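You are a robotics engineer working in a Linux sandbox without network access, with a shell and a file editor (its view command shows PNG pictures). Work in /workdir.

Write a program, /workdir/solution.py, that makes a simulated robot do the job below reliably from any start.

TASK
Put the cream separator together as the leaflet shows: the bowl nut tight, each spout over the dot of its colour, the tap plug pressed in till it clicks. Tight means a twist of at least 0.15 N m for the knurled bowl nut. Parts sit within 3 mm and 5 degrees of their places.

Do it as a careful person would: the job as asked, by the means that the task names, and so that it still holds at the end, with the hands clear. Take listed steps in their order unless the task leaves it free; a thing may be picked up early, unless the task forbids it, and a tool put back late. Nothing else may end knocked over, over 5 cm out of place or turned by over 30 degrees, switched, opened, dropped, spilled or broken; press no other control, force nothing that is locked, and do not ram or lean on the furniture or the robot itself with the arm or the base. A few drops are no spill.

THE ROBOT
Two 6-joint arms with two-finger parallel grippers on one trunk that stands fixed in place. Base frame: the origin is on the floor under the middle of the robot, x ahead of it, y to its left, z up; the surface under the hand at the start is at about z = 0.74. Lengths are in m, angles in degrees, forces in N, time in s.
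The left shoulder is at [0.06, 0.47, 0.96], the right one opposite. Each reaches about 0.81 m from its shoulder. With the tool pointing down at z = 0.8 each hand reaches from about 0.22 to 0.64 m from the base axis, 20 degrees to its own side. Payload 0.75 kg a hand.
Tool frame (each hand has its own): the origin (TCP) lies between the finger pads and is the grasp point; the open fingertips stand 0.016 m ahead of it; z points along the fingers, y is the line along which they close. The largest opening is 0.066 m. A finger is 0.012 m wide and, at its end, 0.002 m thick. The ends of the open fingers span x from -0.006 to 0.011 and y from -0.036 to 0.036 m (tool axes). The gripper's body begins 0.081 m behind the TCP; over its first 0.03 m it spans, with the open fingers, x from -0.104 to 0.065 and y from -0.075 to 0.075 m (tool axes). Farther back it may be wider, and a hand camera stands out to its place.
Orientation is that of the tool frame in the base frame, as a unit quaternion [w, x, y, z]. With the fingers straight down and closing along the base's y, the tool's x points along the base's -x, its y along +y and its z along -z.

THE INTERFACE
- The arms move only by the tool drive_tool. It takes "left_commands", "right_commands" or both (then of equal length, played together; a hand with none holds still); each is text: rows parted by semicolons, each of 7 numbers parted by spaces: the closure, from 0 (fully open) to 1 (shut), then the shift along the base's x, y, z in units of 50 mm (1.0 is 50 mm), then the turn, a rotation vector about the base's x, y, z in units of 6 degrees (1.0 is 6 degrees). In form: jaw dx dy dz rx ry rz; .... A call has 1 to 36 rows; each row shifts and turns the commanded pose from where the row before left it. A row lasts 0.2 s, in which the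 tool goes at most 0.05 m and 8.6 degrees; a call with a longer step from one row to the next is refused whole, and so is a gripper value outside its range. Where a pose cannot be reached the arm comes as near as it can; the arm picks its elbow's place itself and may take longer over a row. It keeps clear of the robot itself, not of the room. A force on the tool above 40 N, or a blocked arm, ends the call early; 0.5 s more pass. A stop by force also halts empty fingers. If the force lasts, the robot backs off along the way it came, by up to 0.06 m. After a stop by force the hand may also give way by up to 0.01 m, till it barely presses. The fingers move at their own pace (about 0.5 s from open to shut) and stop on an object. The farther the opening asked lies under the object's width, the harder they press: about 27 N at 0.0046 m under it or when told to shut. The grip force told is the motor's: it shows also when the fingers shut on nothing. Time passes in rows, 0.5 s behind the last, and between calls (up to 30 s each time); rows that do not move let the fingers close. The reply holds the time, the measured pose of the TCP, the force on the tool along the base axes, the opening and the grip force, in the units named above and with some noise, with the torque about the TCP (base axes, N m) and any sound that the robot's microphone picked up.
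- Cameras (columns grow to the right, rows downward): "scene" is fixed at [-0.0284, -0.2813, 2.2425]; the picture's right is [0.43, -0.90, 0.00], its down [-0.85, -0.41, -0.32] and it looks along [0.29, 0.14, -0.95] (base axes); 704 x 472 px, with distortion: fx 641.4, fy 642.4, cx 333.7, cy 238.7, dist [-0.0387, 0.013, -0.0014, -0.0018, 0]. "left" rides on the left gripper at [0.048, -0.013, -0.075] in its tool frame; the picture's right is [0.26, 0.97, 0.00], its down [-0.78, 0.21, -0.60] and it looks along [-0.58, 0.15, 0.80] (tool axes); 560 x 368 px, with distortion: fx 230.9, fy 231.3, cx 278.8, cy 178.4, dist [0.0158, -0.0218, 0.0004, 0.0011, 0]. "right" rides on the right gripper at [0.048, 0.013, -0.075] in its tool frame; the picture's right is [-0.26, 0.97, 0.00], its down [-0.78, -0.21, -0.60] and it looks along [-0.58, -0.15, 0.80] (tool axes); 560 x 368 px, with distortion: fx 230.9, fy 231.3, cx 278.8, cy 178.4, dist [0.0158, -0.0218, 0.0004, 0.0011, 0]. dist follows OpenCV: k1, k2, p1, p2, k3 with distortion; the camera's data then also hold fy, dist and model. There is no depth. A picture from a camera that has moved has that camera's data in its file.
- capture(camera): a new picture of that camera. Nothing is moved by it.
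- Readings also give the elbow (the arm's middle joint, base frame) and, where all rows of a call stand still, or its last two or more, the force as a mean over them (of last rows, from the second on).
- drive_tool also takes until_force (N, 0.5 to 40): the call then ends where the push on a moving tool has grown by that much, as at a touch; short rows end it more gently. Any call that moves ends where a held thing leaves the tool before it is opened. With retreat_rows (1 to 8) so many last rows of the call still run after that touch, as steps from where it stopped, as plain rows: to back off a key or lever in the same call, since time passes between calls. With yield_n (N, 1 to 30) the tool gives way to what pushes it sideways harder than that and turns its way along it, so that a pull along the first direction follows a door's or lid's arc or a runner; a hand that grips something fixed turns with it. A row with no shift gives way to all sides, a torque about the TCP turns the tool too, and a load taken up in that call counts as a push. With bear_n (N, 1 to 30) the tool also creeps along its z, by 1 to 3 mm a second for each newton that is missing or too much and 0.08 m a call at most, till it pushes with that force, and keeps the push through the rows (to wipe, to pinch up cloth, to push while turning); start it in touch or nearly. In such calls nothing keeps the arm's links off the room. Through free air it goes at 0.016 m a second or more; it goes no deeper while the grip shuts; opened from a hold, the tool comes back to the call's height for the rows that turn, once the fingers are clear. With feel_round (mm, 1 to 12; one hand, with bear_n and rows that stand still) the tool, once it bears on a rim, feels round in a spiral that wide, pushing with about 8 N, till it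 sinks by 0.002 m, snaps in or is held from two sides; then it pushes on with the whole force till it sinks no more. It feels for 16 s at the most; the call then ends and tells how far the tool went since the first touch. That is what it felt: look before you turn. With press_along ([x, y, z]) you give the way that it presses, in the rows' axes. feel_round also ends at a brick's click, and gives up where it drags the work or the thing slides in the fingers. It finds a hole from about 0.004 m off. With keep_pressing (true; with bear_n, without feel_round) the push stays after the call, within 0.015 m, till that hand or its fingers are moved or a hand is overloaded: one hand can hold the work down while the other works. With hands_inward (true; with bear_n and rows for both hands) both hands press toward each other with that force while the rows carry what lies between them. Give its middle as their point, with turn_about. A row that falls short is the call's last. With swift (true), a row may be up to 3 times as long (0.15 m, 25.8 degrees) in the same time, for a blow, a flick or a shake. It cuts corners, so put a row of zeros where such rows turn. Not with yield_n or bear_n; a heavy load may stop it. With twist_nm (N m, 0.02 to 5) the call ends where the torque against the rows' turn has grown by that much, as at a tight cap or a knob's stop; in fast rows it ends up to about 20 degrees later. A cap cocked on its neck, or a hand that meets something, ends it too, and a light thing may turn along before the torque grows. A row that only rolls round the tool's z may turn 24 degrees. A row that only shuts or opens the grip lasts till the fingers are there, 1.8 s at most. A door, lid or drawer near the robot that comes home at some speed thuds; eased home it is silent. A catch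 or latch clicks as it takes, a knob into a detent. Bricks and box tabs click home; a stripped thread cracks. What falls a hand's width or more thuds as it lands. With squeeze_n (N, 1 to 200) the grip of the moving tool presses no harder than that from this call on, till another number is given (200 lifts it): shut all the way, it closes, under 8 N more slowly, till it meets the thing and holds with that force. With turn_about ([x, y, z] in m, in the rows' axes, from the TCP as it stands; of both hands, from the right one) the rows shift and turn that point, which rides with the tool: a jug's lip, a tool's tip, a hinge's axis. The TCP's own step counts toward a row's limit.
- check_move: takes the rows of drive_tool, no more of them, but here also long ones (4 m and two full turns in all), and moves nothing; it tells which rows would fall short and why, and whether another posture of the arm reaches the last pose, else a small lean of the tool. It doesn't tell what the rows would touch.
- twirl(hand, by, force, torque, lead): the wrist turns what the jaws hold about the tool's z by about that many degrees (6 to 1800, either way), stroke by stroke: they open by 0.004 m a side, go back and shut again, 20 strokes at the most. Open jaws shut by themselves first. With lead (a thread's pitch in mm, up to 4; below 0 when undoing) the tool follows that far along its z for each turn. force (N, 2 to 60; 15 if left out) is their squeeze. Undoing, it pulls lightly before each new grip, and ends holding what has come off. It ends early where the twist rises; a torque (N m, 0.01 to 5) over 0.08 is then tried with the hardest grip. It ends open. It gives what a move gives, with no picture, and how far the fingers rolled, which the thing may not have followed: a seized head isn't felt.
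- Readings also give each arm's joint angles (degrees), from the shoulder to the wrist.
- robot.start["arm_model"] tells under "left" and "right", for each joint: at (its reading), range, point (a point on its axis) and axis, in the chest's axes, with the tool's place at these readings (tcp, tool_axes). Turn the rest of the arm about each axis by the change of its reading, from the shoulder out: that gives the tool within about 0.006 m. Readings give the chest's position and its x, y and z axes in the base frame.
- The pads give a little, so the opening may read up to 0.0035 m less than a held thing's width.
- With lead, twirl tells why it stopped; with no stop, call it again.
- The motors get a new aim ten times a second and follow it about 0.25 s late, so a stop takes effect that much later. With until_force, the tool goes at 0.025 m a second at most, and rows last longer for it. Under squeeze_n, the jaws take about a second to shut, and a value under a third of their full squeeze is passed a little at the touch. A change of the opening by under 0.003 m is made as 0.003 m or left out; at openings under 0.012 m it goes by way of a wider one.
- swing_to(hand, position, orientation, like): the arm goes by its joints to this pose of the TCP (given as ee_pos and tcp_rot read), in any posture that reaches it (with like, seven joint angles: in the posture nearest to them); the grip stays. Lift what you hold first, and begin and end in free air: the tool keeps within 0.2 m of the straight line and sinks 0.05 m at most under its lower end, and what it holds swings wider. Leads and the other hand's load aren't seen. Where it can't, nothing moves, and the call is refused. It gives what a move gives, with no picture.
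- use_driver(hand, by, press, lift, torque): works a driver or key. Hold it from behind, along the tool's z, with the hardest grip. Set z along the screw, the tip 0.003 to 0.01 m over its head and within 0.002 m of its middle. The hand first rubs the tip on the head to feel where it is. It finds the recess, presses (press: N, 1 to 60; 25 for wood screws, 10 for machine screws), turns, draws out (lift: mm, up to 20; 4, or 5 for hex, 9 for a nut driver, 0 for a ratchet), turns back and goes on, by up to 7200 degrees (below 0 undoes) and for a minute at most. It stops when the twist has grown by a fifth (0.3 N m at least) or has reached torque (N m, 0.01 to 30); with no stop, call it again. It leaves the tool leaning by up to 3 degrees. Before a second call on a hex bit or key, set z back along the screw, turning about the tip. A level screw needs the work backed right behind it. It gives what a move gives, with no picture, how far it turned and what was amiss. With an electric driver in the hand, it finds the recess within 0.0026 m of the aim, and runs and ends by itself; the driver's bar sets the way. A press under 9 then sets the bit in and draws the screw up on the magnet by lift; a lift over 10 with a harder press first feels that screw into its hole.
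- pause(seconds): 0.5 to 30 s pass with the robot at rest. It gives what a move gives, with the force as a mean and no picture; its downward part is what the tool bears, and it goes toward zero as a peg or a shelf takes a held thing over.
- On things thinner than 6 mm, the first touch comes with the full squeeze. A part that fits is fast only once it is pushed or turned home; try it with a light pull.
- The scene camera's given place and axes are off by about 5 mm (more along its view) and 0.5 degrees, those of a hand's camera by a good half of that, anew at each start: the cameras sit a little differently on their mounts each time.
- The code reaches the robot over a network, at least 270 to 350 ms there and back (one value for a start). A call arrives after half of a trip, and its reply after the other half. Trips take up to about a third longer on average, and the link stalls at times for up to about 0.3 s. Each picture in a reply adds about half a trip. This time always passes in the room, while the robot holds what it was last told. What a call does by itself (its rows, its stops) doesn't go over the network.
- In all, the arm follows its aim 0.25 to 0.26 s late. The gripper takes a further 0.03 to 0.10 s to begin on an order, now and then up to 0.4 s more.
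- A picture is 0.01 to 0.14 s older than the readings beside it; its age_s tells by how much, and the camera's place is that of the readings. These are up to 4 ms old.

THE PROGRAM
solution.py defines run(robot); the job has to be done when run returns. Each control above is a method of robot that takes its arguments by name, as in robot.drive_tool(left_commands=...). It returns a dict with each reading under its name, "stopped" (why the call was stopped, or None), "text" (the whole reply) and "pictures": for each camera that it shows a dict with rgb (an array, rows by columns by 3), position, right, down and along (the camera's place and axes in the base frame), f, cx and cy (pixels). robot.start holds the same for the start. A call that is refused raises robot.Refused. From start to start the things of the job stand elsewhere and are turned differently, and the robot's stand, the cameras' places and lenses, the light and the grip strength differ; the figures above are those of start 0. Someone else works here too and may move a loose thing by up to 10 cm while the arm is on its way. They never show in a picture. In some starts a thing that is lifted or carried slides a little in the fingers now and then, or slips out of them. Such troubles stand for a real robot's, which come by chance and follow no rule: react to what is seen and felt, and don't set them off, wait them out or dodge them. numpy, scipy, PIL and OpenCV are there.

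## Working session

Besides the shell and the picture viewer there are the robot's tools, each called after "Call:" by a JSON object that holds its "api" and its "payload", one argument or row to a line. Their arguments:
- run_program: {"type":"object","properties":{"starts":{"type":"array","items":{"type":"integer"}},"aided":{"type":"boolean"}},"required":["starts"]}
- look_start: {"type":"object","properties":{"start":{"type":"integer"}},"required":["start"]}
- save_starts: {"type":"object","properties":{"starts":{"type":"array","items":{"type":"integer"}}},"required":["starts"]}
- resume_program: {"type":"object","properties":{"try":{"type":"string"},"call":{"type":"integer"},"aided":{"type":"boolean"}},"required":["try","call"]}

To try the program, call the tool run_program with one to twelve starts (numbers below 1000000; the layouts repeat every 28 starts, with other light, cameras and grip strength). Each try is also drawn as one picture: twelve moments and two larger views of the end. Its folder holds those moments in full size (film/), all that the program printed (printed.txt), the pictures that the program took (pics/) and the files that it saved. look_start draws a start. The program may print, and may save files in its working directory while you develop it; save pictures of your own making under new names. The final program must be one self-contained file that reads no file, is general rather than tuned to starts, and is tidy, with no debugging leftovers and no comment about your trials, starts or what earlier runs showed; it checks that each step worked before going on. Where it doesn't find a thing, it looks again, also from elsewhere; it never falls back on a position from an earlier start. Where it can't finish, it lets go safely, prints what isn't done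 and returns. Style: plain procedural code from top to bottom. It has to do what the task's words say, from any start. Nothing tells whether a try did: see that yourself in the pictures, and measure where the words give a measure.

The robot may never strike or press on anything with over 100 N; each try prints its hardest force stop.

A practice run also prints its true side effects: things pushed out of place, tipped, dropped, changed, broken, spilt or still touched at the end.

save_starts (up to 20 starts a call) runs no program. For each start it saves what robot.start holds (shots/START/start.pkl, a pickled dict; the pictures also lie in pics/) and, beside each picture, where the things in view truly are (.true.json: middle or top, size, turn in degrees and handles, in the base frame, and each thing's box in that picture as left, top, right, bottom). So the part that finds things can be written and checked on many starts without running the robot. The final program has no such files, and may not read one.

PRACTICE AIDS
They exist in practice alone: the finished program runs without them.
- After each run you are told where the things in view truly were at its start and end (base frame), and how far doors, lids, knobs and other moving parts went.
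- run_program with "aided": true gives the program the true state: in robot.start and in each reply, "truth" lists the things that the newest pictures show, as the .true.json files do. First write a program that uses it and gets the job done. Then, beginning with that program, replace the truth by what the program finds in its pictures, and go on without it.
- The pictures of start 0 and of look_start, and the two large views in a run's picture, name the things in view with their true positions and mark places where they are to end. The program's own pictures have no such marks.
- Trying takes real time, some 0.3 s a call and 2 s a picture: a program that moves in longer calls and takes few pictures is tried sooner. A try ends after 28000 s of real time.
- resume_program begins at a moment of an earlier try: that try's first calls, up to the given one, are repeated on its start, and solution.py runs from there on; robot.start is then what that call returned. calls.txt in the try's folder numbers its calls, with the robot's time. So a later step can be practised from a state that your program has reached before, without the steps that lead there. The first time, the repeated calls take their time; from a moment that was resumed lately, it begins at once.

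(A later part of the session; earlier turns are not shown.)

```bash
cd /workdir; cat src/h_plan.py src/i_survey.py src/j_skills.py src/k_nut.py
```

```text
# ---------------------------------------------------------------- choosing grips

# Where a part is held (radius, height), how far along the pads, the opening to come with and the width held, in mm.
GRIPS = {'base': (0, 52, 4, 46, 15.6), 'ring': (32.4, 3, 11.5, 17, 5.3), 'disc': (0, 1.5, 10, 66, 59), 'top disc': (0, 1.5, 10, 66, 59),
         'hood': (0, 62, 10, 58, 32.4), 'nut': (0, 8, 11, 52, 28.4), 'blue spout': (48.7, 55, 11, 26, 6.8),
         'yellow spout': (48.7, 33, 6, 26, 6.7), 'chamber': (49.2, 37, 6, 26, 5.8), 'float': (0, 21, 10, 34, 13.8),
         'tank': (78.1, 69, 4, 24, 3.8), 'plug': (0, 74, 9, 44, 22.6), 'bowl': (0, 43, 12, 66, 57)}
PAD_X = 3.3 * MM
TURNS = [frame(R=about_z(angle)) for angle in np.arange(0, 360, 15) * DEG]


def grip_pose(kind, tilt, side):
    """The tool's pose in a part's frame."""
    radius, height, along = np.array(GRIPS[kind][:3]) * MM
    R = leaning(0, tilt)
    return frame([0, side * radius, height] - R @ [PAD_X, 0, along], R)


def release_width(kind):
    return min(GRIPS[kind][4] * MM + (7.5 if kind == 'ring' else 12) * MM, OPENING)


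def backed(T, distance):
    return shifted(T, -distance * T[:3, 2])


def posture_cost(q):
    if not within_limits(q):
        return np.inf
    stretch = (0.29 / np.sin((q[2] - ELBOW_BEND) / 2)) ** 2
    q = q / DEG
    return stretch + (max(35 - q[4], 0) / 20) ** 2 + (q[3] / 130) ** 4 + (q[5] / 150) ** 4 + (q[4] / 125) ** 8


def visit_costs(hand, skip, poses, rise, width):
    """How awkward it is to come to each pose along the fingers and to go up from it."""
    costs, stops = np.zeros(len(poses)), []
    for index, T in enumerate(poses):
        stops.append([T, backed(T, 0.02), backed(T, 0.05), shifted(T, rise / 2 * UP), shifted(T, rise * UP)])
        for stop in stops[-1][::2]:
            costs[index] = max(costs[index], posture_cost(readings_for(hand, stop)))
            if costs[index] == np.inf:
                break
    able = np.flatnonzero(costs < np.inf)
    if len(able):
        room = gaps(np.array(stops)[able].reshape(-1, 4, 4), hand_balls(width), skip).reshape(len(able), -1).min(1)
        costs[able] += np.where(room > -2 * MM, 2 * np.exp(-np.maximum(room, -0.01) / (4 * MM)), np.inf)
    return costs


def plan_move(name, goal, rise, hands=tuple(SIDE), start=None):
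    """The best hand and grip to take a part from where it is to a goal, which it comes down on from so high."""
    kind = THINGS[name]['kind']
    start = pose_of(name) if start is None else start
    width = GRIPS[kind][3] * MM
    best = {'cost': np.inf}
    for hand in hands:
        for side in (1, -1) if GRIPS[kind][0] else (1,):
            for tilt in np.arange(-65, 66, 5):
                grip = grip_pose(kind, tilt * DEG, side)
                places = visit_costs(hand, [name], [goal @ way @ grip for way in TURNS], rise, release_width(kind))
                if places.min() >= best['cost']:
                    continue
                picks = visit_costs(hand, [name], [start @ way @ grip for way in TURNS], 0.05, width)
                pick, place = [(picks + places).argmin()] * 2 if kind.endswith('spout') else (picks.argmin(), places.argmin())
                cost = picks[pick] + places[place] + (0 if kind == 'plug' else ((tilt - 25) / 35) ** 2)
                if cost < best['cost']:
                    best = {'cost': cost, 'hand': hand, 'pick': TURNS[pick] @ grip, 'place': TURNS[place] @ grip, 'tilt': tilt}
    record('plan', name, best)  #dbg
    return best if best['cost'] < np.inf else None
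# ---------------------------------------------------------------- the survey

SURVEY = ((0.27, 0.13, -5), (0.39, 0.13, 0), (0.47, 0.15, 10), (0.5, 0.42, 0), (0.38, 0.42, 0), (0.27, 0.42, -5))
SEARCH_ORDER = ['stand', 'blue spout', 'yellow spout', 'ring', 'top disc'] + DISCS + ['tank', 'chamber', 'hood', 'base', 'float', 'nut', 'holder', 'plug']


def survey():
    """Photographs the whole table with both hands and finds every part."""
    views = []
    for hand in SIDE:
        calibrate_mount(make_view(hand, STATE['robot'].start['pictures'][hand]))
    park('left')
    for hand in ('right', 'left'):
        for x, y, tilt in SURVEY:
            travel(hand, frame([x, y * SIDE[hand], 1.0], leaning(0, tilt * DEG)))
            views.append(photograph(hand))
    learn_table_colour(views)
    for name in SEARCH_ORDER:
        found = find(views, name)
        note('find', name, found, pose_of(name)[:3, 3] / MM)  #dbg
    note_rack()
# ---------------------------------------------------------------- taking and setting down

# What a part goes onto, and how high over the table its foot is, in mm: when it is home, when it clears
# the machine, when it begins to fit and when it is let go.
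SEATS = {'base': ('stand', 88, 126, 112, 85), 'ring': ('base', 92.8, 187, 99, 97.8),
         **{name: ('base', 98 + 4 * index, 187, 140, 110 + 4 * index) for index, name in enumerate(DISCS)},
         'top disc': ('base', 122, 187, 140, 132), 'hood': ('base', 97.8, 187, 128, 95), 'nut': ('hood', 173, 189, 175, 171),
         'blue spout': ('stand', 87.7, 190, 97, 85), 'yellow spout': ('blue spout', 137.2, 190, 146, 134),
         'chamber': ('yellow spout', 171, 194, 180, 168), 'float': ('chamber', 182, 230, 186, 183),
         'tank': ('chamber', 212, 234, 218, 209), 'plug': ('tank', 224, 305, 238, 228)}


def seat_of(name, height=None):
    """A part's pose when it is home, or straight above that."""
    stand = pose_of('stand')
    place = np.r_[pose_of(SEATS[name][0])[:2, 3], stand[2, 3] + (SEATS[name][1] if height is None else height) * MM]
    return frame(place, stand[:3, :3] @ about_z(np.arctan2(DOTS[name][1], DOTS[name][0]) if name in DOTS else 0))


def tower():
    """The stand and the parts last put on it."""
    parts = [name for name in SEATS if THINGS[name]['parent'] == 'stand' and not THINGS[name]['lost']]
    return ['stand'] + [name for name in parts if name == 'base' or name in parts[-3:]]


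def best_look(hand, T, names):
    """The pose near T from which the camera sees the most of these things."""
    ahead = np.cross(T[:3, 1], UP)
    ahead *= np.sign(ahead @ T[:3, 2] + 1e-9) / np.linalg.norm(ahead)
    shifts = [a * ahead + b * np.cross(UP, ahead) + c * UP for a in (-0.08, -0.04, 0, 0.04) for b in (-0.05, 0, 0.05) for c in (0, 0.03)]
    poses = [shifted(T, shift) for shift in shifts]
    room = gaps(poses, moving_balls(hand))
    view = dict(ARMS[hand]['lens'], width=ARMS[hand]['width'])
    view['clear'] = clear_of_fingers(view)
    best = -np.inf, T
    for pose, shift, gap in zip(poses, shifts, room):
        view['q'] = readings_for(hand, pose)
        if within_limits(view['q']) and (gap > 6 * MM or not shift.any()):
            count = 1
            for name in names:
                seen = invert(camera_pose(view)) @ pose_of(name)
                count += uncovered(view, name, carry(seen, visible_edges(view, THINGS[name]['kind'], seen, 8.0)[0])).sum()
            best = max(best, (np.log(count) - np.linalg.norm(shift) / 0.15, pose), key=lambda pair: pair[0])
    return best[1]


def loosen(name, spread, pivot=None):
    """Allows for a thing having shifted by so much, and turned about a point, since it was last seen."""
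    thing = THINGS[name]
    steps = np.eye(6) if pivot is None else step_twists(np.eye(3), pivot - thing['T'][:3, 3])
    STATE['P'][np.ix_(thing['slot'], thing['slot'])] += steps * np.square(spread) @ steps.T


def adopt(name, parent):
    believe(name, invert(pose_of(parent)) @ pose_of(name), np.zeros(6), parent)


def pad_of(name):
    return np.array([PAD_X, 0, GRIPS[THINGS[name]['kind']][2] * MM])


def holds(hand, name):
    held = GRIPS[THINGS[name]['kind']][4] * MM
    return 0.4 * held < ARMS[hand]['width'] < held + 3 * MM


def take(name, plan):
    """Looks at a part from near by, grips it and lifts it."""
    hand, thing, pad = plan['hand'], THINGS[name], pad_of(name)
    ARMS[hand]['jaw'] = 1 - GRIPS[thing['kind']][3] * MM / OPENING
    travel(hand, backed(pose_of(name) @ plan['pick'], 0.055))
    view = photograph(hand)
    track_neighbours(view, skip=[name])
    loosen(name, loose_spread(thing['kind'], 2))
    before = pose_of(name)  #dbg
    fit = track(view, name)
    note('take look', name, fit and fit['quality'], difference(pose_of(name), before) / np.repeat([MM, DEG], 3))  #dbg
    thing['lost'] = not fit
    demand(fit, 'it is no longer where it was')
    T = pose_of(name) @ plan['pick']
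    glide(hand, backed(T, 0.022))
    settle(hand, backed(T, 0.022), pad, 2 * MM, 4 * MM)
    glide(hand, T, 0.008)
    settle(hand, T, pad, 1.3 * MM, 1.3 * MM)
    amiss = carry(T, pad) - carry(tool_pose(hand), pad)  #dbg
    set_jaw(hand, 0)
    note('closed', amiss / MM, 'after', (carry(T, pad) - carry(tool_pose(hand), pad)) / MM, 'width', ARMS[hand]['width'] / MM, ARMS[hand]['squeeze'])  #dbg
    demand(holds(hand, name), 'the grip missed it')
    adopt(name, hand)
    thing['T'][1, 3] -= carry(thing['T'], carry(plan['pick'], pad))[1]
    loosen(name, np.r_[np.full(3, 1 * MM), np.full(3, 1.5 * DEG)], pad)
    glide(hand, shifted(tool_pose(hand), 0.05 * UP), 0.01)


def tool_for(name, goal, plan):
    """The tool's pose that brings the held part to a goal."""
    in_hand = THINGS[name]['T']
    M = plan['place'][:3, :3] @ in_hand[:3, :3]
    yaw = 0 if name in DOTS else np.arctan2(M[1, 0] - M[0, 1], M[0, 0] + M[1, 1])
    return goal @ frame(R=about_z(yaw)) @ invert(in_hand)


def sight(hand, name):
    """Measures the held part and the machine in one picture."""
    view = photograph(hand)
    before = THINGS[name]['T'], invert(tool_pose(hand)) @ pose_of('stand')  #dbg
    loosen(name, np.r_[np.full(3, 0.7 * MM), np.full(3, 1 * DEG)], pad_of(name))
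    fit = track(view, name, 0.4)
    fits = [track(view, other) for other in tower()]
    note('sight', name, fit and fit['quality'], 'moved', difference(THINGS[name]['T'], before[0]) / np.repeat([MM, DEG], 3), 'tower', [f and round(float(f['quality']), 2) for f in fits], difference(invert(tool_pose(hand)) @ pose_of('stand'), before[1])[:3] / MM, 'w', ARMS[hand]['width'] / MM)  #dbg
    demand(holds(hand, name), 'it has slipped out')
    return fit


def misfit(name):
    """How far a part is from home: sideways and upward in mm, tilted and turned in degrees."""
    T = invert(seat_of(name)) @ pose_of(name)
    turned = np.arctan2(T[1, 0], T[0, 0]) if name in DOTS else 0
    return np.array([np.hypot(*T[:2, 3]) / MM, T[2, 3] / MM, np.arccos(min(T[2, 2], 1)) / DEG, turned / DEG])


def let_go(hand, name, parent):
    relax(hand)
    adopt(name, parent)
    set_jaw(hand, release_width(THINGS[name]['kind']))
    glide(hand, backed(tool_pose(hand), 0.05), 0.01)


def put(name, plan):
    """Brings the held part over the machine, lowers it into its place and lets go."""
    hand, (_, home, clear, entry, release) = plan['hand'], SEATS[name]
    over = lambda height: tool_for(name, seat_of(name, height), plan)
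    off = lambda: difference(pose_of(name), seat_of(name))[:3] / MM  #dbg
    travel(hand, best_look(hand, over(clear), tower()))
    sight(hand, name)
    travel(hand, over(clear))
    sight(hand, name)
    if clear - entry > 25:
        glide(hand, over(entry + 8))
        sight(hand, name)
    glide(hand, over(entry + 4), 0.008)
    settle(hand, over(entry + 4), THINGS[name]['T'][:3, 3], 0.9 * MM, 3 * MM)
    note('at entry', off())  #dbg
    for height in np.linspace(entry + 4, release, int((entry + 4 - release) / 10) + 2)[1:]:
        glide(hand, over(height), 0.004, free=False)
        note('down to', height - home, off(), STATE['reply'][hand + '_contact_force'])  #dbg
    sight(hand, name)
    note('held home', misfit(name))  #dbg


def inspect(hand, name):
    travel(hand, best_look(hand, tool_pose(hand), [name]))
    view = photograph(hand)
    loosen(name, spread_of(1.5, 3, 2, 2 if name in DOTS else 0))
    fits = [track(view, other) for other in tower()]
    note('placed', name, [f and round(float(f['quality']), 2) for f in fits], misfit(name))  #dbg


def plan_fitting(name, start=None):
    _, _, clear, _, release = SEATS[name]
    return plan_move(name, seat_of(name, release), (clear - release) * MM, start=start)


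def free_spots(name):
    """Empty places on the table, first those that both hands reach best."""
    spots = table_grid(0.03)[2:-4, 8:-8].reshape(-1, 3)
    radius = 0.06 if name == 'plug' else footprint(name)[1] + 0.02
    angles = np.arange(16) * np.pi / 8
    probes = np.concatenate([np.c_[r * np.cos(angles), r * np.sin(angles), np.full(16, z), np.zeros(16)]
                             for r in (0.1 * radius, 0.55 * radius, radius) for z in (0.006, 0.03, 0.06)])
    spots = spots[gaps([frame(spot) for spot in spots], probes, [name]) > 5.5 * MM]
    return sorted(spots, key=lambda spot: max(np.linalg.norm(spot - shoulder(hand)) for hand in SIDE))


def relay(name):
    """Moves a part that no hand can bring home from where it is to a better place on the table."""
    best = np.inf, None, None
    for spot in free_spots(name)[:12:3]:
        for yaw in np.arange(4) * np.pi / 2 if name == 'plug' or name in DOTS else [0]:
            goal = lying_plug(spot, yaw) if name == 'plug' else frame(spot, about_z(yaw))
            onward = plan_fitting(name, goal)
            plan = onward and onward['cost'] < best[0] and plan_move(name, goal, 0.05)
            if plan and plan['cost'] + onward['cost'] < best[0]:
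                best = plan['cost'] + onward['cost'], plan, goal
        if best[0] < 8:
            break
    _, plan, goal = best
    demand(plan, 'no hand can reach it')
    note('relay', name, plan['hand'], plan['tilt'], best[0], goal[:3, 3] / MM)  #dbg
    hand = plan['hand']
    park(other_hand(hand))
    take(name, plan)
    travel(hand, tool_for(name, shifted(goal, 0.04 * UP), plan))
    sight(hand, name)
    glide(hand, tool_for(name, shifted(goal, 8 * MM * UP), plan))
    glide(hand, tool_for(name, shifted(goal, -1 * MM * UP), plan), 0.004, free=False)
    let_go(hand, name, None)
    believe(name, goal, loose_spread(name, 3))
# ---------------------------------------------------------------- the nut

PITCH = 1.5 * MM


def plan_strokes():
    """Grips for one hand to hold the bowl still and for the other to turn the nut far at a go."""
    best = {'merit': -np.inf}
    bowl, nut = pose_of('hood'), pose_of('hood') @ frame(69 * MM * UP)
    for hand in SIDE:
        holds = [way @ grip_pose('bowl', tilt * DEG, 1) for tilt in (-85, -75, -65, -55, 55, 65, 75) for way in TURNS]
        hold_costs = visit_costs(other_hand(hand), ['hood', 'nut'], [bowl @ hold for hold in holds], 0.01, OPENING)
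        able = [index for index in hold_costs.argsort()[:30] if hold_costs[index] < np.inf]
        for tilt in np.arange(-50, 51, 10) if able else ():
            grips = [way @ grip_pose('nut', tilt * DEG, 1) for way in TURNS[::-1]]
            poses = [nut @ grip for grip in grips]
            room = apart(poses, hand_balls(release_width('nut')), [bowl @ holds[index] for index in able], hand_balls(OPENING))
            costs = np.where(room > 0, 2 * np.exp(-np.maximum(room, 0) / (5 * MM)), np.inf) + hold_costs[able]
            costs += visit_costs(hand, ['hood', 'nut'], poses, 0.01, release_width('nut'))[:, None]
            worst = costs
            for steps in range(1, 11):
                worst = np.maximum(worst, np.roll(costs, -steps, 0))
                first, hold = np.unravel_index(worst.argmin(), worst.shape)
                merit = np.log(steps) - 0.3 * worst.min() - abs(tilt - 5) / 80
                if merit > best['merit']:
                    joints = np.array([readings_for(hand, poses[(first + step) % len(poses)]) for step in range(steps + 1)])
                    if np.abs(np.diff(joints, axis=0)).max() < 40 * DEG:
                        best = {'merit': merit, 'hand': hand, 'grip': grips[first], 'stroke': steps * 15 * DEG, 'hold': holds[able[hold]], 'tilt': tilt}
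    return best if 'hand' in best else None


def orbit(hand, axis, grip, start, end, sink=0.0, **options):
    """Leads a grip round an upright axis from one angle to another."""
    parts = eased(int(abs(end - start) / (8 * DEG)) + 2)
    poses = [axis @ frame(-part * sink * UP, about_z(start + part * (end - start))) @ grip for part in parts]
    return follow(hand, [readings_for(hand, T) for T in poses], **options)
```

```bash
cd /workdir; cat dev/x6.py dev/x4.py dev/dbg.py dev/build.sh; ls runs
```

```text
def run(robot):
    robot = Counted(robot)
    try:
        start_up(robot)
        survey()
        checkpoint('survey')
        for name in ['blue spout', 'yellow spout', 'chamber', 'float', 'tank', 'plug']:
            for attempt in range(2):
                try:
                    demand(not THINGS[name]['lost'], 'lost')
                    plan = plan_fitting(name)
                    if plan is None:
                        relay(name); plan = plan_fitting(name)
                    note('plan', name, plan and (plan['hand'], int(plan['tilt']), float(round(plan['cost'], 1))))
                    demand(plan, 'no plan')
                    hand = plan['hand']
                    park(other_hand(hand))
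                    take(name, plan)
                    checkpoint('held ' + name)
                    put(name, plan)
                    if name == 'plug':
                        checkpoint('plug in')
                        for force in (5, 10, 15, 20, 25, 30):
                            r = press(hand, carry(pose_of(name), 0.07 * UP), force)
                            note('press', force, misfit(name), r[hand + '_contact_force'], r['stopped'], [w for w in r['text'].split('\n') if 'click' in w or 'sound' in w or 'heard' in w])
                            sight(hand, name)
                    let_go(hand, name, 'stand')
                    inspect(hand, name)
                    note(truth_of('spout', 'chamber', 'float', 'tank', 'plug'))
                    checkpoint(name)
                    break
                except RuntimeError as e:
                    note('TROUBLE', name, str(e)); print(name, e)
                    photograph('left'); photograph('right')
                    if attempt or not THINGS[name]['lost']: return
                    hand = plan['hand'] if 'plan' in dir() and plan else 'right'
                    travel(hand, shifted(tool_pose(hand), 0.1 * UP))
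                    note('refind', find([photograph(hand)], name))
    finally:
        save_log()


def run(robot):
    robot = Counted(robot)
    try:
        load_checkpoint(robot, '010', 'hood')
        for name, z in [('base', 88), ('ring', 92.8), ('top disc', 122), ('hood', 97.8)] + [(d, 98 + 4 * i) for i, d in enumerate(DISCS)]:
            believe(name, frame([0, 0, z * MM]), spread_of(0.4, 0.3, 0.3), 'stand')
        for n in DISCS + ['top disc', 'ring']: THINGS[n]['lost'] = True
        name = 'nut'
        seat = frame([0, 0, 173 * MM])
        plan = plan_move(name, pose_of('stand') @ seat, 14 * MM)
        note('plan', name, plan and (plan['hand'], int(plan['tilt']), float(round(plan['cost'], 1))))
        park(other_hand(plan['hand']))
        if not take(name, plan): return
        put(name, seat, plan, 14 * MM, 2 * MM, -2 * MM)
        note(truth_of('nut', 'base'))
        checkpoint(name)
        believe('nut', frame([0, 0, THINGS['nut']['T'][2, 3]]), spread_of(0.5, 1, 1), 'stand')
        s = plan_strokes(); hand = s['hand']; helper = other_hand(hand)
        note('strokes', hand, s['tilt'], s['stroke'] / DEG, s['merit'])
        pad = np.array([PAD_X, 0, 0.011])
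        ARMS[helper]['jaw'] = 0
        travel(helper, backed(pose_of('hood') @ s['hold'], 0.06))
        view = photograph(helper); fits = [track(view, n) for n in ('stand', 'hood', 'nut')]
        note('helper', [f and round(float(f['quality']), 2) for f in fits])
        T = pose_of('hood') @ s['hold']
        glide(helper, T, 0.008); settle(helper, T, 1 * MM, point=pad)
        set_jaw(helper, 0.054)
        note('hold', ARMS[helper]['width'] / MM, ARMS[helper]['squeeze'], difference(tool_pose(helper), T)[:3] / MM)
        glide(helper, shifted(T, -4 * MM * UP), free=False)
        note('hold', ARMS[helper]['width'] / MM, ARMS[helper]['squeeze'], difference(tool_pose(helper), T)[:3] / MM)
        photograph(helper)
        ARMS[hand]['jaw'] = 1 - 0.045 / OPENING
        travel(hand, backed(pose_of('nut') @ s['grip'], 0.04))
        view = photograph(hand); fits = [track(view, n) for n in ('stand', 'hood', 'nut')]
        z = THINGS['nut']['T'][2, 3] + 1.5 * MM
        glide(hand, pose_of('stand') @ frame(z * UP) @ s['grip'], 0.008)
        extra = 0
        for k in range(26):
            axis = pose_of('stand') @ frame(z * UP)
            settle(hand, axis @ s['grip'], 1 * MM, point=pad)
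            set_jaw(hand, 0)
            sink = PITCH * s['stroke'] / (2 * np.pi)
            parts = 1 if k < 13 else 3 if not extra else 9
            for a in range(parts):
                r = orbit(hand, shifted(axis, -a * sink / parts * UP), s['grip'], -a * s['stroke'] / parts, -(a + 1) * s['stroke'] / parts, sink / parts, free=False, rest=2, **({} if extra else {'twist_nm': 0.3}))
                lag = difference(tool_pose(hand), axis @ frame(R=about_z(-(a + 1) * s['stroke'] / parts)) @ s['grip']) / np.repeat([MM, DEG], 3)
                note('turn', k, a, 'lag', lag, 'torque', r[hand + '_wrist_torque'][2], r[helper + '_wrist_torque'][2], 'w', ARMS[hand]['width'] / MM, 'hold', ARMS[helper]['width'] / MM, ARMS[helper]['squeeze'], r['stopped'], [w for w in r['text'].split('\n') if 'sound' in w or 'heard' in w])
                if r['stopped']: break
            done = (-(a + 1) * s['stroke'] / parts) + lag[5] * DEG
            relax(hand)
            set_jaw(hand, release_width('nut'))
            z = max(z - sink, 165.5 * MM)
            orbit(hand, axis, s['grip'], done, 0, sink)
            if k % 3 == 0 or k > 12:
                view = photograph(helper); loosen('nut', spread_of(0, 1.5, 0)); fits = [track(view, n) for n in ('hood', 'nut')]
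                note(truth_of('nut', 'base', 'hood'), THINGS['nut']['T'][:3, 3] / MM, z / MM, [f and round(float(f['quality']), 2) for f in fits])
            if extra == 2: break
            extra += bool(extra or r['stopped'])
        photograph(hand)
        glide(hand, backed(tool_pose(hand), 0.05)); park(hand)
        relax(helper); set_jaw(helper, OPENING); glide(helper, backed(tool_pose(helper), 0.06)); photograph(helper)
        note(truth_of('nut', 'base', 'hood'))
        believe('nut', frame([0, 0, 164 * MM]), spread_of(0.5, 1, 1), 'stand')
        checkpoint('tight')
        for name, z, rise, entry, release in [('blue spout', 87.7, 100, 45, -4), ('yellow spout', 137.2, 50, 12, -4), ('chamber', 171, 22, 10, -4), ('float', 184, 46, 10, 0), ('tank', 212, 22, 8, -4)]:
            seat = frame([0, 0, z * MM], about_z(np.arctan2(DOTS[name][1], DOTS[name][0]) if name in DOTS else 0))
            plan = plan_move(name, pose_of('stand') @ seat, rise * MM)
            note('plan', name, plan and (plan['hand'], int(plan['tilt']), float(round(plan['cost'], 1))))
            if plan is None: continue
            park(other_hand(plan['hand']))
            if not take(name, plan): break
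            put(name, seat, plan, rise * MM, entry * MM, release * MM)
            note(truth_of('spout', 'chamber', 'float', 'tank'))
            checkpoint(name)
    finally:
        save_log()
import pickle, time, copy
np.set_printoptions(precision=4, suppress=True, linewidth=200)
LOG = []
CALLS = [0]
def record(*entry): LOG.append(entry)
def snapshot(): return copy.deepcopy((ARMS, THINGS, {k: (v.astype(np.float32) if k == 'P' else v) for k, v in STATE.items() if k not in ('robot', 'reply', 'views')}))
def record_picture(hand, picture, truth=None): LOG.append(('picture', hand, picture, snapshot(), truth, CALLS[0]))
def save_log(): pickle.dump(LOG, open('log.pkl', 'wb'))
def note(*words):
    text = ' '.join(('%.2f' % w if isinstance(w, float) else str(np.round(w, 1)) if isinstance(w, np.ndarray) else str(w)) for w in words)
    LOG.append(('note', CALLS[0], text, time.time(), STATE.get('reply', {}).get('time')))
def checkpoint(label): LOG.append(('checkpoint', label, CALLS[0], copy.deepcopy((ARMS, THINGS, {k: v for k, v in STATE.items() if k not in ('robot', 'reply', 'views')}))))
class Counted:
    def __init__(self, robot): self.robot = robot
    def __getattr__(self, name):
        f = getattr(self.robot, name)
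        if name in ('start', 'Refused'): return f
        def call(**k):
            CALLS[0] += 1
            return f(**k)
        return call
def load_checkpoint(robot, run, label):
    import glob
    e = [e for e in pickle.load(open(glob.glob('/workdir/runs/%s*' % run)[0] + '/log.pkl', 'rb')) if e[0] == 'checkpoint' and e[1] == label][-1]
    a, t, s = e[3]; ARMS.update(a); THINGS.update(t); STATE.update(s); STATE['robot'] = robot; CALLS[0] = e[2]
def truth_of(*names):
    e = [e for e in LOG if e[0] == 'picture'][-1][4] or []
    return [(t['name'][:10], t['centre'][:2], t['foot_top_z'], t['yaw'], t['tilt']) for t in (e['things'] if isinstance(e, dict) else e) if any(n in t['name'] for n in names)]
#!/bin/bash
# dev build: modules + debugging helpers + the given main
cd /workdir; (cat src/a_geometry.py dev/dbg.py; for f in src/[b-y]_*.py; do cat $f; done; cat ${1:-src/z_run.py}) > solution.py; python -m py_compile solution.py
002_start1
004_start0
005_start0
006_start1
006_start2
006_start3
007_start1
008_start18
008_start2
008_start7
009_start2
010_start2
011_start2
012_start2
013_start2
014_start2
014_start3
014_start7
015_start2
016_start0
016_start18
016_start2
016_start23
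016_start27
016_start7
```

```bash
cd /workdir; ls runs/016_start2 runs/016_start2/film | head -40; ls start0/pics; cat dev/lib.py dev/show.py dev/notes.py dev/truth.py dev/t8.py
```

```text
runs/016_start2:
calls.txt
film
film.png
log.pkl
pics
printed.txt
solution.py

runs/016_start2/film:
00_0s.png
01_20s.png
02_40s.png
03_81s.png
04_104s.png
05_129s.png
06_154s.png
07_184s.png
08_218s.png
09_257s.png
10_311s.png
11_348s.png
000_left.json
000_left.png
000_right.json
000_right.png
000_scene.json
000_scene.png
import sys, glob, json, types
sys.path.insert(0, '/workdir/dev')
from mont import mont
for _f in sorted(glob.glob('/workdir/src/*.py')):
    exec(compile(open(_f).read(), _f, 'exec'))
    if 'a_geo' in _f: exec(open('/workdir/dev/dbg.py').read())
def restore(snap):
    a, t, s = copy.deepcopy(snap); ARMS.clear(); ARMS.update(a); THINGS.clear(); THINGS.update(t); STATE.update(s); STATE['P'] = STATE['P'].astype(float)
def draw(view, fits, scale=2, gamma=0.7, text=None):
    im = cv2.resize((255 * (view['rgb'][..., ::-1] / 255.) ** gamma).astype(np.uint8), None, fx=scale, fy=scale, interpolation=cv2.INTER_CUBIC)
    for f in fits:
        if f:
            for u, g in zip(*f['drawn']): cv2.circle(im, tuple(int(x) for x in np.rint((u + .5) * scale - .5)), 1, (0, 255, 0) if g > 0.4 else (255, 0, 255), -1)
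    im = cv2.rotate(im, cv2.ROTATE_180)
    if text: cv2.putText(im, text, (6, 24), 0, 0.7, (0, 255, 255), 2)
    return im
KIND = {'bowl base': 'base', 'sealing ring': 'ring', 'cone disc': 'disc', 'brass top disc': 'top disc', 'bowl hood': 'hood', 'skim milk spout': 'blue spout', 'cream spout': 'yellow spout', 'float chamber': 'chamber', 'milk float': 'float', 'milk tank': 'tank', 'knurled bowl nut': 'nut', 'tap plug': 'plug', 'tap stand': 'holder'}
def load_log(run): return pickle.load(open(glob.glob(f'/workdir/runs/{run}')[0] + '/log.pkl', 'rb'))
def survey_views(L, n=12):
    P = [e for e in L if e[0] == 'picture'][:n]; restore(P[0][3]); V = []
    for e in P:
        for h in SIDE: ARMS[h]['q'] = e[3][0][h]['q']; ARMS[h]['width'] = e[3][0][h]['width']
        V.append(make_view(e[1], e[2]))
    return V
def overlay(view, names=None, scale=2, text=None, gamma=0.7):
    fits = []
    for name in names or THINGS:
        if THINGS[name]['lost']: continue
        T = predict(view, name)[0]
        if T[2, 3] < -0.1 or np.linalg.norm(T[:3, 3]) > 0.6: continue
        p, t = visible_edges(view, THINGS[name]['kind'], T); p = p[uncovered(view, name, carry(T, p))]
        fits.append({'drawn': (project(view, carry(T, p)), np.ones(len(p)))})
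    return draw(view, fits, scale, gamma, text)
def plot(xs, ys, cs=None, title='', size=(330, 220), ylim=None, ystep=0.5):
    im = np.full((size[1], size[0], 3), 255, np.uint8); xs = np.asarray(xs, float); ys = np.asarray(ys, float)
    lo, hi = ylim or (ys.min() - 1e-3, ys.max() + 1e-3)
    X = lambda x: int(30 + (x - xs.min()) / (np.ptp(xs) + 1e-9) * (size[0] - 36)); Y = lambda y: int(size[1] - 6 - (y - lo) / (hi - lo) * (size[1] - 26))
    for g in np.arange(np.ceil(lo / ystep) * ystep, hi, ystep):
        cv2.line(im, (30, Y(g)), (size[0], Y(g)), (220, 220, 220)); cv2.putText(im, '%g' % round(g, 3), (0, Y(g) + 3), 0, 0.35, (0, 0, 0))
    for i, (x, y) in enumerate(zip(xs, ys)): cv2.circle(im, (X(x), Y(y)), 2, (0, 0, 0) if cs is None else cs[i], -1)
    cv2.putText(im, title, (32, 13), 0, 0.45, (0, 0, 0)); return im
# usage: show.py RUN first last [cols scale]   pictures by index, with the belief before each one drawn in
exec(open('/workdir/dev/lib.py').read())
L=load_log(sys.argv[1]+'*'); idx=[i for i,e in enumerate(L) if e[0]=='picture']
sel=eval('list(range(len(idx)))[%s]'%sys.argv[2]) if ':' in sys.argv[2] else [int(a) for a in sys.argv[2].split(',')]
cols=int(sys.argv[3]) if len(sys.argv)>3 else 3; scale=float(sys.argv[4]) if len(sys.argv)>4 else 1
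ims=[]
for k in sel:
    e=L[idx[k]]; fits=[]
    for f in L[idx[k]+1:(idx+[len(L)])[k+1 if k>=0 else len(idx)+k+1]]:
        if f[0]=='fit' and f[2] and k>=0 and len(fits)<14: fits.append(f[2])
    ims.append(draw({'rgb':e[2]['rgb']},[] if 'raw' in sys.argv else fits,scale,0.6,f'{k} c{e[5]} {e[1][0]}'))
mont(ims,cols,'/workdir/tmp/m.png')
print(len(idx),'pictures')
import pickle, sys, glob
for d in sorted(glob.glob('/workdir/runs/%s*' % sys.argv[1])):
    print('==', d)
    for e in pickle.load(open(d + '/log.pkl', 'rb')):
        if e[0] == 'note' and (len(sys.argv) < 3 or any(k in e[2] for k in sys.argv[2:])): print(e[1], e[2])
        if e[0] == 'checkpoint' and len(sys.argv) < 3: print(e[2], 'CHECKPOINT', e[1])
# usage: truth.py RUN name...   prints a thing's true pose whenever it changes
import pickle, sys, glob
for d in sorted(glob.glob('/workdir/runs/%s*' % sys.argv[1])):
    print('==', d); last = {}; k = -1
    for e in pickle.load(open(d + '/log.pkl', 'rb')):
        if e[0] != 'picture': continue
        k += 1
        if not e[4]: continue
        for t in (e[4]['things'] if isinstance(e[4], dict) else e[4]):
            if any(n in t['name'] for n in sys.argv[2:]):
                v = (t['centre'][:2], t['foot_top_z'], t['yaw'], t['tilt'])
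                if last.get(t['name']) != v: print(k, 'c%d' % e[5], t['name'], *v)
                last[t['name']] = v
# planner over all layouts, from the true places
exec(open('/workdir/dev/lib.py').read())
SP=[(40,-10),(40,-10),(45,-5),(40,-10),(40,-10),(45,-15),(40,-5),(36,-5),(45,-15),(40,-5),(40,-10),(40,-10),(40,-10),(40,-5),(40,0),(35,-10),(45,-5),(45,-15),(40,10),(40,-5),(45,0),(40,-5),(40,-10),(50,-10),(35,-15),(35,-10),(45,-5),(40,-15)]
def truth_things(s):
    T={}; discs=[]
    for f in glob.glob(f'/workdir/shots/{s}/pics/*.true.json'):
        for t in json.load(open(f))['things']:
            k=KIND[t['name']]
            if k=='disc':
                if all(np.hypot(*(np.array(t['centre'])-d['centre'])[:2])>0.01 for d in discs): discs.append(t)
            else: T.setdefault(k,t)
    for i,d in enumerate(discs): T['disc %d'%(i+1)]=d
    return T
def setup(s):
    d=pickle.load(open(f'/workdir/shots/{s}/start.pkl','rb')); start_up(types.SimpleNamespace(start=d))
    believe('stand',frame([SP[s][0]/100+.004,SP[s][1]/100,TABLE]),spread_of(1,1,1))
    T=truth_things(s)
    for n,t in T.items():
        k='disc' if n in DISCS else n; p=np.array([*t['centre'][:2],t['foot_top_z'][0]]); R=about_z(t['yaw']*DEG)
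        if 'spout' in n: p-=R@[0.032,0,0]
        believe(n,lying_plug(p,t['yaw']*DEG) if n=='plug' else frame(p,R),spread_of(1,1,1),kind=k)
    for n in SEATS:
        if n not in THINGS: believe(n,frame(),spread_of(1,1,1),kind='disc' if n in DISCS else n); THINGS[n]['lost']=True
    note_rack()
if __name__=='__main__':
    for s in map(int,sys.argv[1:]):
        setup(s); out=f'{s:2d} {SP[s]}'; t0=time.time()
        for n in SEATS:
            if not THINGS[n]['lost']:
                p=plan_fitting(n)
                out+=f" {n[:2]}:"+('NONE' if p is None else f"{p['hand'][0]}{p['tilt']}/{p['cost']:.1f}")
            G=seat_of(n); believe(n,invert(pose_of('stand'))@G,spread_of(1,1,1),parent='stand')
        print(out,f'{time.time()-t0:.0f}s',flush=True)
```

View /workdir/start0/pics/000_scene.png

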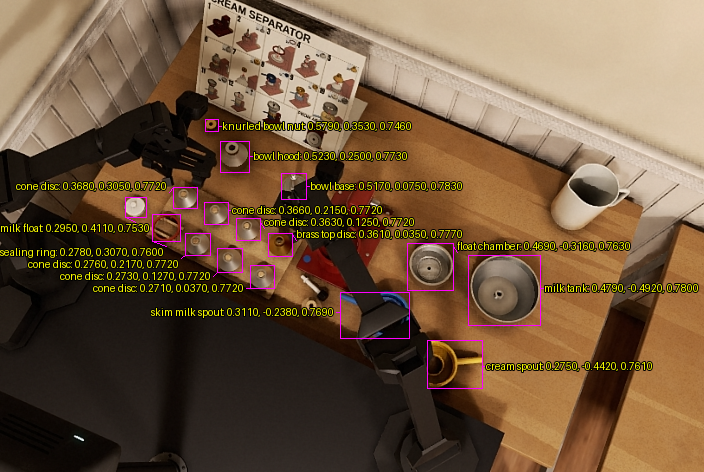

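```bash
cd /workdir; python dev/notes.py 016_start2 | cut -c1-260 | sed -n '19,140p' | head -130
```

```text
25 find holder True [310.3 -48.  740. ]
25 find plug True [ 565.7 -261.4  746. ]
25 CHECKPOINT survey
25 plan blue spout ('right', 25, 1.0)
28 take look blue spout 0.61 [-0.1  0.8 -0.1 -0.1 -0.1 -1.2]
31 closed [ 0.1 -0.9 -0.7] after [-0.5 -0.4 -0.2] width 5.40 30.70
32 CHECKPOINT held blue spout
35 sight blue spout 0.47 moved [ 2.8  1.4  1.2 -0.5  0.5  1.6] tower [0.63] [-1.2  0.  -0.1] w 5.40
37 sight blue spout 0.51 moved [-0.1  0.2  0.1 -0.4 -0.5  0.4] tower [None] [ 0. -0.  0.] w 5.40
39 sight blue spout 0.48 moved [-0.2  0.1  0.1 -0.2 -0.2  0.2] tower [0.64] [ 0.1 -0.1  0.5] w 5.40
40 at entry [ 0.5 -0.  13.6]
41 down to 5.30 [0.2 0.1 4.2] [5.5, 3.6, 3.3]
42 down to -2.70 [0.7 0.6 0.3] [4.0, 1.4, 8.3]
43 sight blue spout 0.46 moved [ 0.4 -0.2 -0.4  0.3  0.2  0.5] tower [None] [ 0.  0. -0.] w 5.40
43 held home [ 0.9  0.4  0.2 -0.4]
48 placed blue spout [None, 0.55] [ 0.3  0.6  0.8 -2.4]
48 [('skim milk ', [0.436, -0.023], [0.829, 0.887], 125.0, 0), ('cream spou', [0.289, -0.394], [0.74, 0.782], -91.0, 0), ('float cham', [0.692, -0.189], [0.74, 0.786], 146.0, 0), ('milk float', [0.407, 0.471], [0.74, 0.766], -121.0, 0), ('milk tank', [0.557, -
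48 CHECKPOINT blue spout
48 plan yellow spout ('right', 20, 1.2)
50 take look yellow spout 0.64 [-0.8 -0.4  0.1  0.  -0.1  0.6]
53 closed [-0.8 -0.1 -0.8] after [-2.9 -0.3 -0.7] width 5.30 30.70
54 CHECKPOINT held yellow spout
56 sight yellow spout 0.53 moved [-2.6  0.2 -0.1  0.4 -0.2  1.6] tower [None, 0.64] [-0.6  0.9 -0.4] w 5.30
58 sight yellow spout 0.52 moved [ 0.   0.  -0.1 -0.1  0.  -0. ] tower [None, None] [ 0. -0. -0.] w 5.30
60 sight yellow spout 0.51 moved [-0.1 -0.   0.   0.1 -0.1  0. ] tower [None, None] [-0.  0.  0.] w 5.30
61 at entry [ 0.3 -0.3 11.9]
62 down to 4.80 [ 0.2 -0.7  4.6] [4.6, 3.6, 3.4]
63 down to -3.20 [ 1.6 -0.3  2.3] [2.0, 2.1, 11.1]
64 sight yellow spout 0.51 moved [ 0.3 -0.1 -0.1  0.1  0.1 -0.2] tower [None, None] [ 0. -0. -0.] w 5.30
64 held home [1.5 2.3 0.5 0.1]
69 placed yellow spout [None, None, 0.63] [1.6 2.  1.4 0.4]
69 [('skim milk ', [0.437, -0.024], [0.829, 0.887], 126.0, 0), ('cream spou', [0.438, -0.075], [0.879, 0.921], -126.0, 0), ('float cham', [0.692, -0.189], [0.74, 0.786], 146.0, 0), ('milk float', [0.407, 0.471], [0.74, 0.766], -121.0, 0), ('milk tank', [0.557,
69 CHECKPOINT yellow spout
69 plan chamber ('right', 40, 1.2)
71 take look chamber 0.52 [-0.4 -0.2  0.   0.2 -0.3  0. ]
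75 closed [-0.  -0.6  0.1] after [-0.  -0.7  0.1] width 6.20 31.30
76 CHECKPOINT held chamber
78 sight chamber 0.50 moved [ 0.6 -1.3  0.   0.2  0.3 -0.3] tower [None, None, 0.61] [-0.5  0.2  0.3] w 6.20
80 sight chamber 0.51 moved [ 0.   0.1  0.1  0.1 -0.   0. ] tower [None, None, None] [-0.  0.  0.] w 6.20
83 at entry [-1.1  0.  14.6]
84 down to 5.00 [0.6 0.2 5.6] [3.3, 2.2, 3.5]
85 down to -3.00 [0.4 0.2 1.9] [2.5, 2.7, 7.8]
86 sight chamber 0.53 moved [-0.1 -0.1  0.1  0.1  0.   0.1] tower [None, None, None] [-0.  0.  0.] w 6.20
86 held home [0.6 1.9 0.7 0. ]
91 placed chamber [None, None, None, 0.52] [0.4 1.2 0.7 0. ]
91 [('skim milk ', [0.437, -0.024], [0.829, 0.887], 126.0, 0), ('cream spou', [0.438, -0.075], [0.879, 0.921], -126.0, 0), ('float cham', [0.457, -0.049], [0.913, 0.959], 148.0, 0), ('milk float', [0.407, 0.471], [0.74, 0.766], -121.0, 0), ('milk tank', [0.557
91 CHECKPOINT chamber
91 plan float ('left', 30, 3.4)
94 take look float 0.68 [-0.4 -1.1  0.3  0.4 -0.1 -0. ]
100 closed [-1.4 -0.1 -0.4] after [-1.7 -0.5 -0.5] width 12.40 31.30
101 CHECKPOINT held float
103 sight float 0.60 moved [-1.9 -0.1 -0.1  0.  -0.7  0. ] tower [None, None, None, None] [ 0. -0. -0.] w 12.40
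105 sight float 0.63 moved [-0.1 -0.1  0.2  0.3 -0.2 -0.1] tower [None, None, None, 0.47] [-1.5  0.8 -2.1] w 12.40
107 sight float 0.64 moved [ 0.2  0.1 -0.  -0.1  0.4  0.1] tower [None, None, None, None] [0. 0. 0.] w 12.40
109 at entry [-0.2  0.1  9. ]
110 down to 1.00 [ 0.7 -1.6  5.1] [7.5, -13.8, 12.6]
111 sight float 0.66 moved [ 0.2  0.   0.  -0.   0.1  0. ] tower [None, None, None, None] [-0. -0. -0.] w 12.70
111 held home [1.6 5.1 0.8 0. ]
116 placed float [None, None, 0.51, 0.6] [0.8 4.  1.1 0. ]
116 [('skim milk ', [0.437, -0.024], [0.829, 0.887], 126.0, 0), ('cream spou', [0.438, -0.075], [0.879, 0.921], -126.0, 0), ('float cham', [0.457, -0.049], [0.913, 0.959], 148.0, 0), ('milk float', [0.459, -0.049], [0.924, 0.95], 119.0, 0), ('milk tank', [0.55
116 CHECKPOINT float
116 plan tank ('right', 30, 0.6)
119 take look tank 0.87 [ 0.2  0.9  0.2  0.1  0.2 -0. ]
122 closed [0.2 0.2 0.1] after [-2.3  1.1 -0.6] width 2.60 30.70
123 CHECKPOINT held tank
125 sight tank 0.71 moved [ 1.4  4.1  4.6 -3.1 -0.2  1.3] tower [None, None, 0.54, 0.7] [ 0.4 -1.1 -0.4] w 2.80
127 sight tank 0.73 moved [ 0.1  0.2 -0.1 -0.  -0.1  0.3] tower [None, None, None, None] [ 0.  0. -0.] w 2.80
128 at entry [ 0.2 -0.1 11.3]
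129 down to 3.50 [-0.6  0.2  1.6] [3.7, 4.3, 4.0]
130 down to -3.00 [-0.5  0.9 -2.5] [3.2, 7.0, 4.9]
131 sight tank None moved [0. 0. 0. 0. 0. 0.] tower [None, None, None, None] [0. 0. 0.] w 2.80
131 held home [ 1.  -2.5  0.3  0. ]
136 placed tank [None, None, None, 0.85] [ 2.4 -0.7  0.2  0. ]
136 [('skim milk ', [0.433, -0.028], [0.829, 0.887], 135.0, 0), ('cream spou', [0.441, -0.079], [0.879, 0.921], -117.0, 0), ('float cham', [0.456, -0.051], [0.913, 0.959], 151.0, 0), ('milk float', [0.452, -0.072], [0.93, 0.956], 129.0, 0), ('milk tank', [0.45
136 CHECKPOINT tank
136 plan plug ('right', 50, 1.0)
138 take look plug 0.80 [-2.2  1.2 -0.3  0.2  1.4  1.3]
141 closed [ 0.2 -0.1  0.3] after [-0.3 -0.3  0.5] width 22.60 30.80
142 CHECKPOINT held plug
145 sight plug 0.64 moved [ 1.9 -0.6 -0.8  0.5  0.6 -0.5] tower [None, None, None, 0.77] [ 0.5 -1.4 -0.3] w 22.60
147 sight plug 0.63 moved [-0.   0.1  0.  -0.  -0.1  0. ] tower [None, None, None, None] [0. 0. 0.] w 22.60
149 sight plug 0.59 moved [ 0.2 -0.  -0.3  0.1  0.2 -0.1] tower [None, None, None, 0.82] [ 0.  -0.3 -0.1] w 22.60
151 at entry [-0.1 -0.8 18. ]
152 down to 11.00 [ 0.2  0.5 11.4] [2.9, 2.1, 5.8]
153 down to 4.00 [ 2.3  2.8 10.8] [4.5, 3.2, 11.5]
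154 sight plug 0.56 moved [ 0.1 -0.2  0.1 -0.   0.6  0.1] tower [None, None, None, 0.78] [-0.2  0.2  0.1] w 22.60
154 held home [ 3.4 10.5  0.4  0. ]
154 CHECKPOINT plug in
155 press 5 [0.9 3.5 0.9 0. ] [2.7, 2.0, -0.3] None []
156 sight plug 0.56 moved [-0.3 -0.1  0.8 -0.  -0.3  0. ] tower [None, None, None, 0.6] [ 0.8 -0.1 -0.6] w 22.60
157 press 10 [ 2.7 -0.8  1.3  0. ] [2.8, 4.5, 6.2] None []
158 sight plug 0.60 moved [-1.3  0.4  1.1 -0.4 -1.4  0.1] tower [None, None, None, 0.69] [ 0.5 -0.2 -0.7] w 22.60
159 press 15 [ 4.5 -1.3  0.6  0. ] [10.2, 11.3, 13.7] None ['heard: snap']
160 sight plug 0.59 moved [-2.5  0.   2.5  0.  -2.8 -0.1] tower [None, None, None, 0.73] [ 0.2 -0.1 -0.5] w 22.60
161 press 20 [ 6.  -0.6  1.3  0. ] [8.1, 7.7, 14.6] None []
162 sight plug 0.49 moved [-0.8  0.4  0.1  0.1 -1.2  0.3] tower [None, None, None, 0.5] [-0.9  0.  -0.2] w 22.60
163 press 25 [12.9  0.   1.2  0. ] [11.2, 11.0, 19.5] None []
164 sight plug 0.45 moved [ 0.7 -0.2 -2.5  0.1  1.  -0.4] tower [None, None, None, None] [-0.  0.  0.] w 22.60
165 press 30 [24.4 -0.2  2.   0. ] [10.3, 10.8, 20.8] None []
166 sight plug 0.44 moved [-0.8  1.7 -2.1 -0.9  0.5  1.2] tower [None, None, None, None] [-0. -0.  0.] w 22.60
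171 placed plug [None, None, 0.5, None] [25.6  1.8  2.4  0. ]
171 [('skim milk ', [0.433, -0.027], [0.829, 0.887], 135.0, 0), ('cream spou', [0.442, -0.078], [0.879, 0.921], -117.0, 0), ('float cham', [0.457, -0.049], [0.913, 0.959], 151.0, 0), ('milk float', [0.455, -0.055], [0.922, 0.96], 121.0, 11), ('milk tank', [0.4
171 CHECKPOINT plug
== /workdir/runs/016_start23
25 find stand True [503.5 -99.3 740. ]
25 find blue spout True [ 398.1 -259.7  740. ]
25 find yellow spout True [ 416.  -415.7  740.1]
25 find ring True [358.3 338.6 758. ]
25 find top disc True [438.1  64.8 758.6]
25 find disc 1 True [451.5 334.3 758.9]
25 find disc 2 True [447.8 244.5 758.8]
25 find disc 3 True [357.  248.7 758.8]
25 find disc 4 True [445.  153.7 758.8]
25 find disc 5 True [353.8 157.8 758.8]
25 find disc 6 True [350.3  66.7 758.9]
25 find tank True [ 618.9 -492.1  740.1]
25 find chamber True [ 677.3 -277.4  740. ]
25 find hood True [550.9 179.3 740. ]
25 find base True [597.9  56.3 740. ]
25 find float True [588.3 405.1 740.1]
25 find nut True [577.8 275.9 740. ]
25 find holder True [ 359.5 -102.3  740. ]
```

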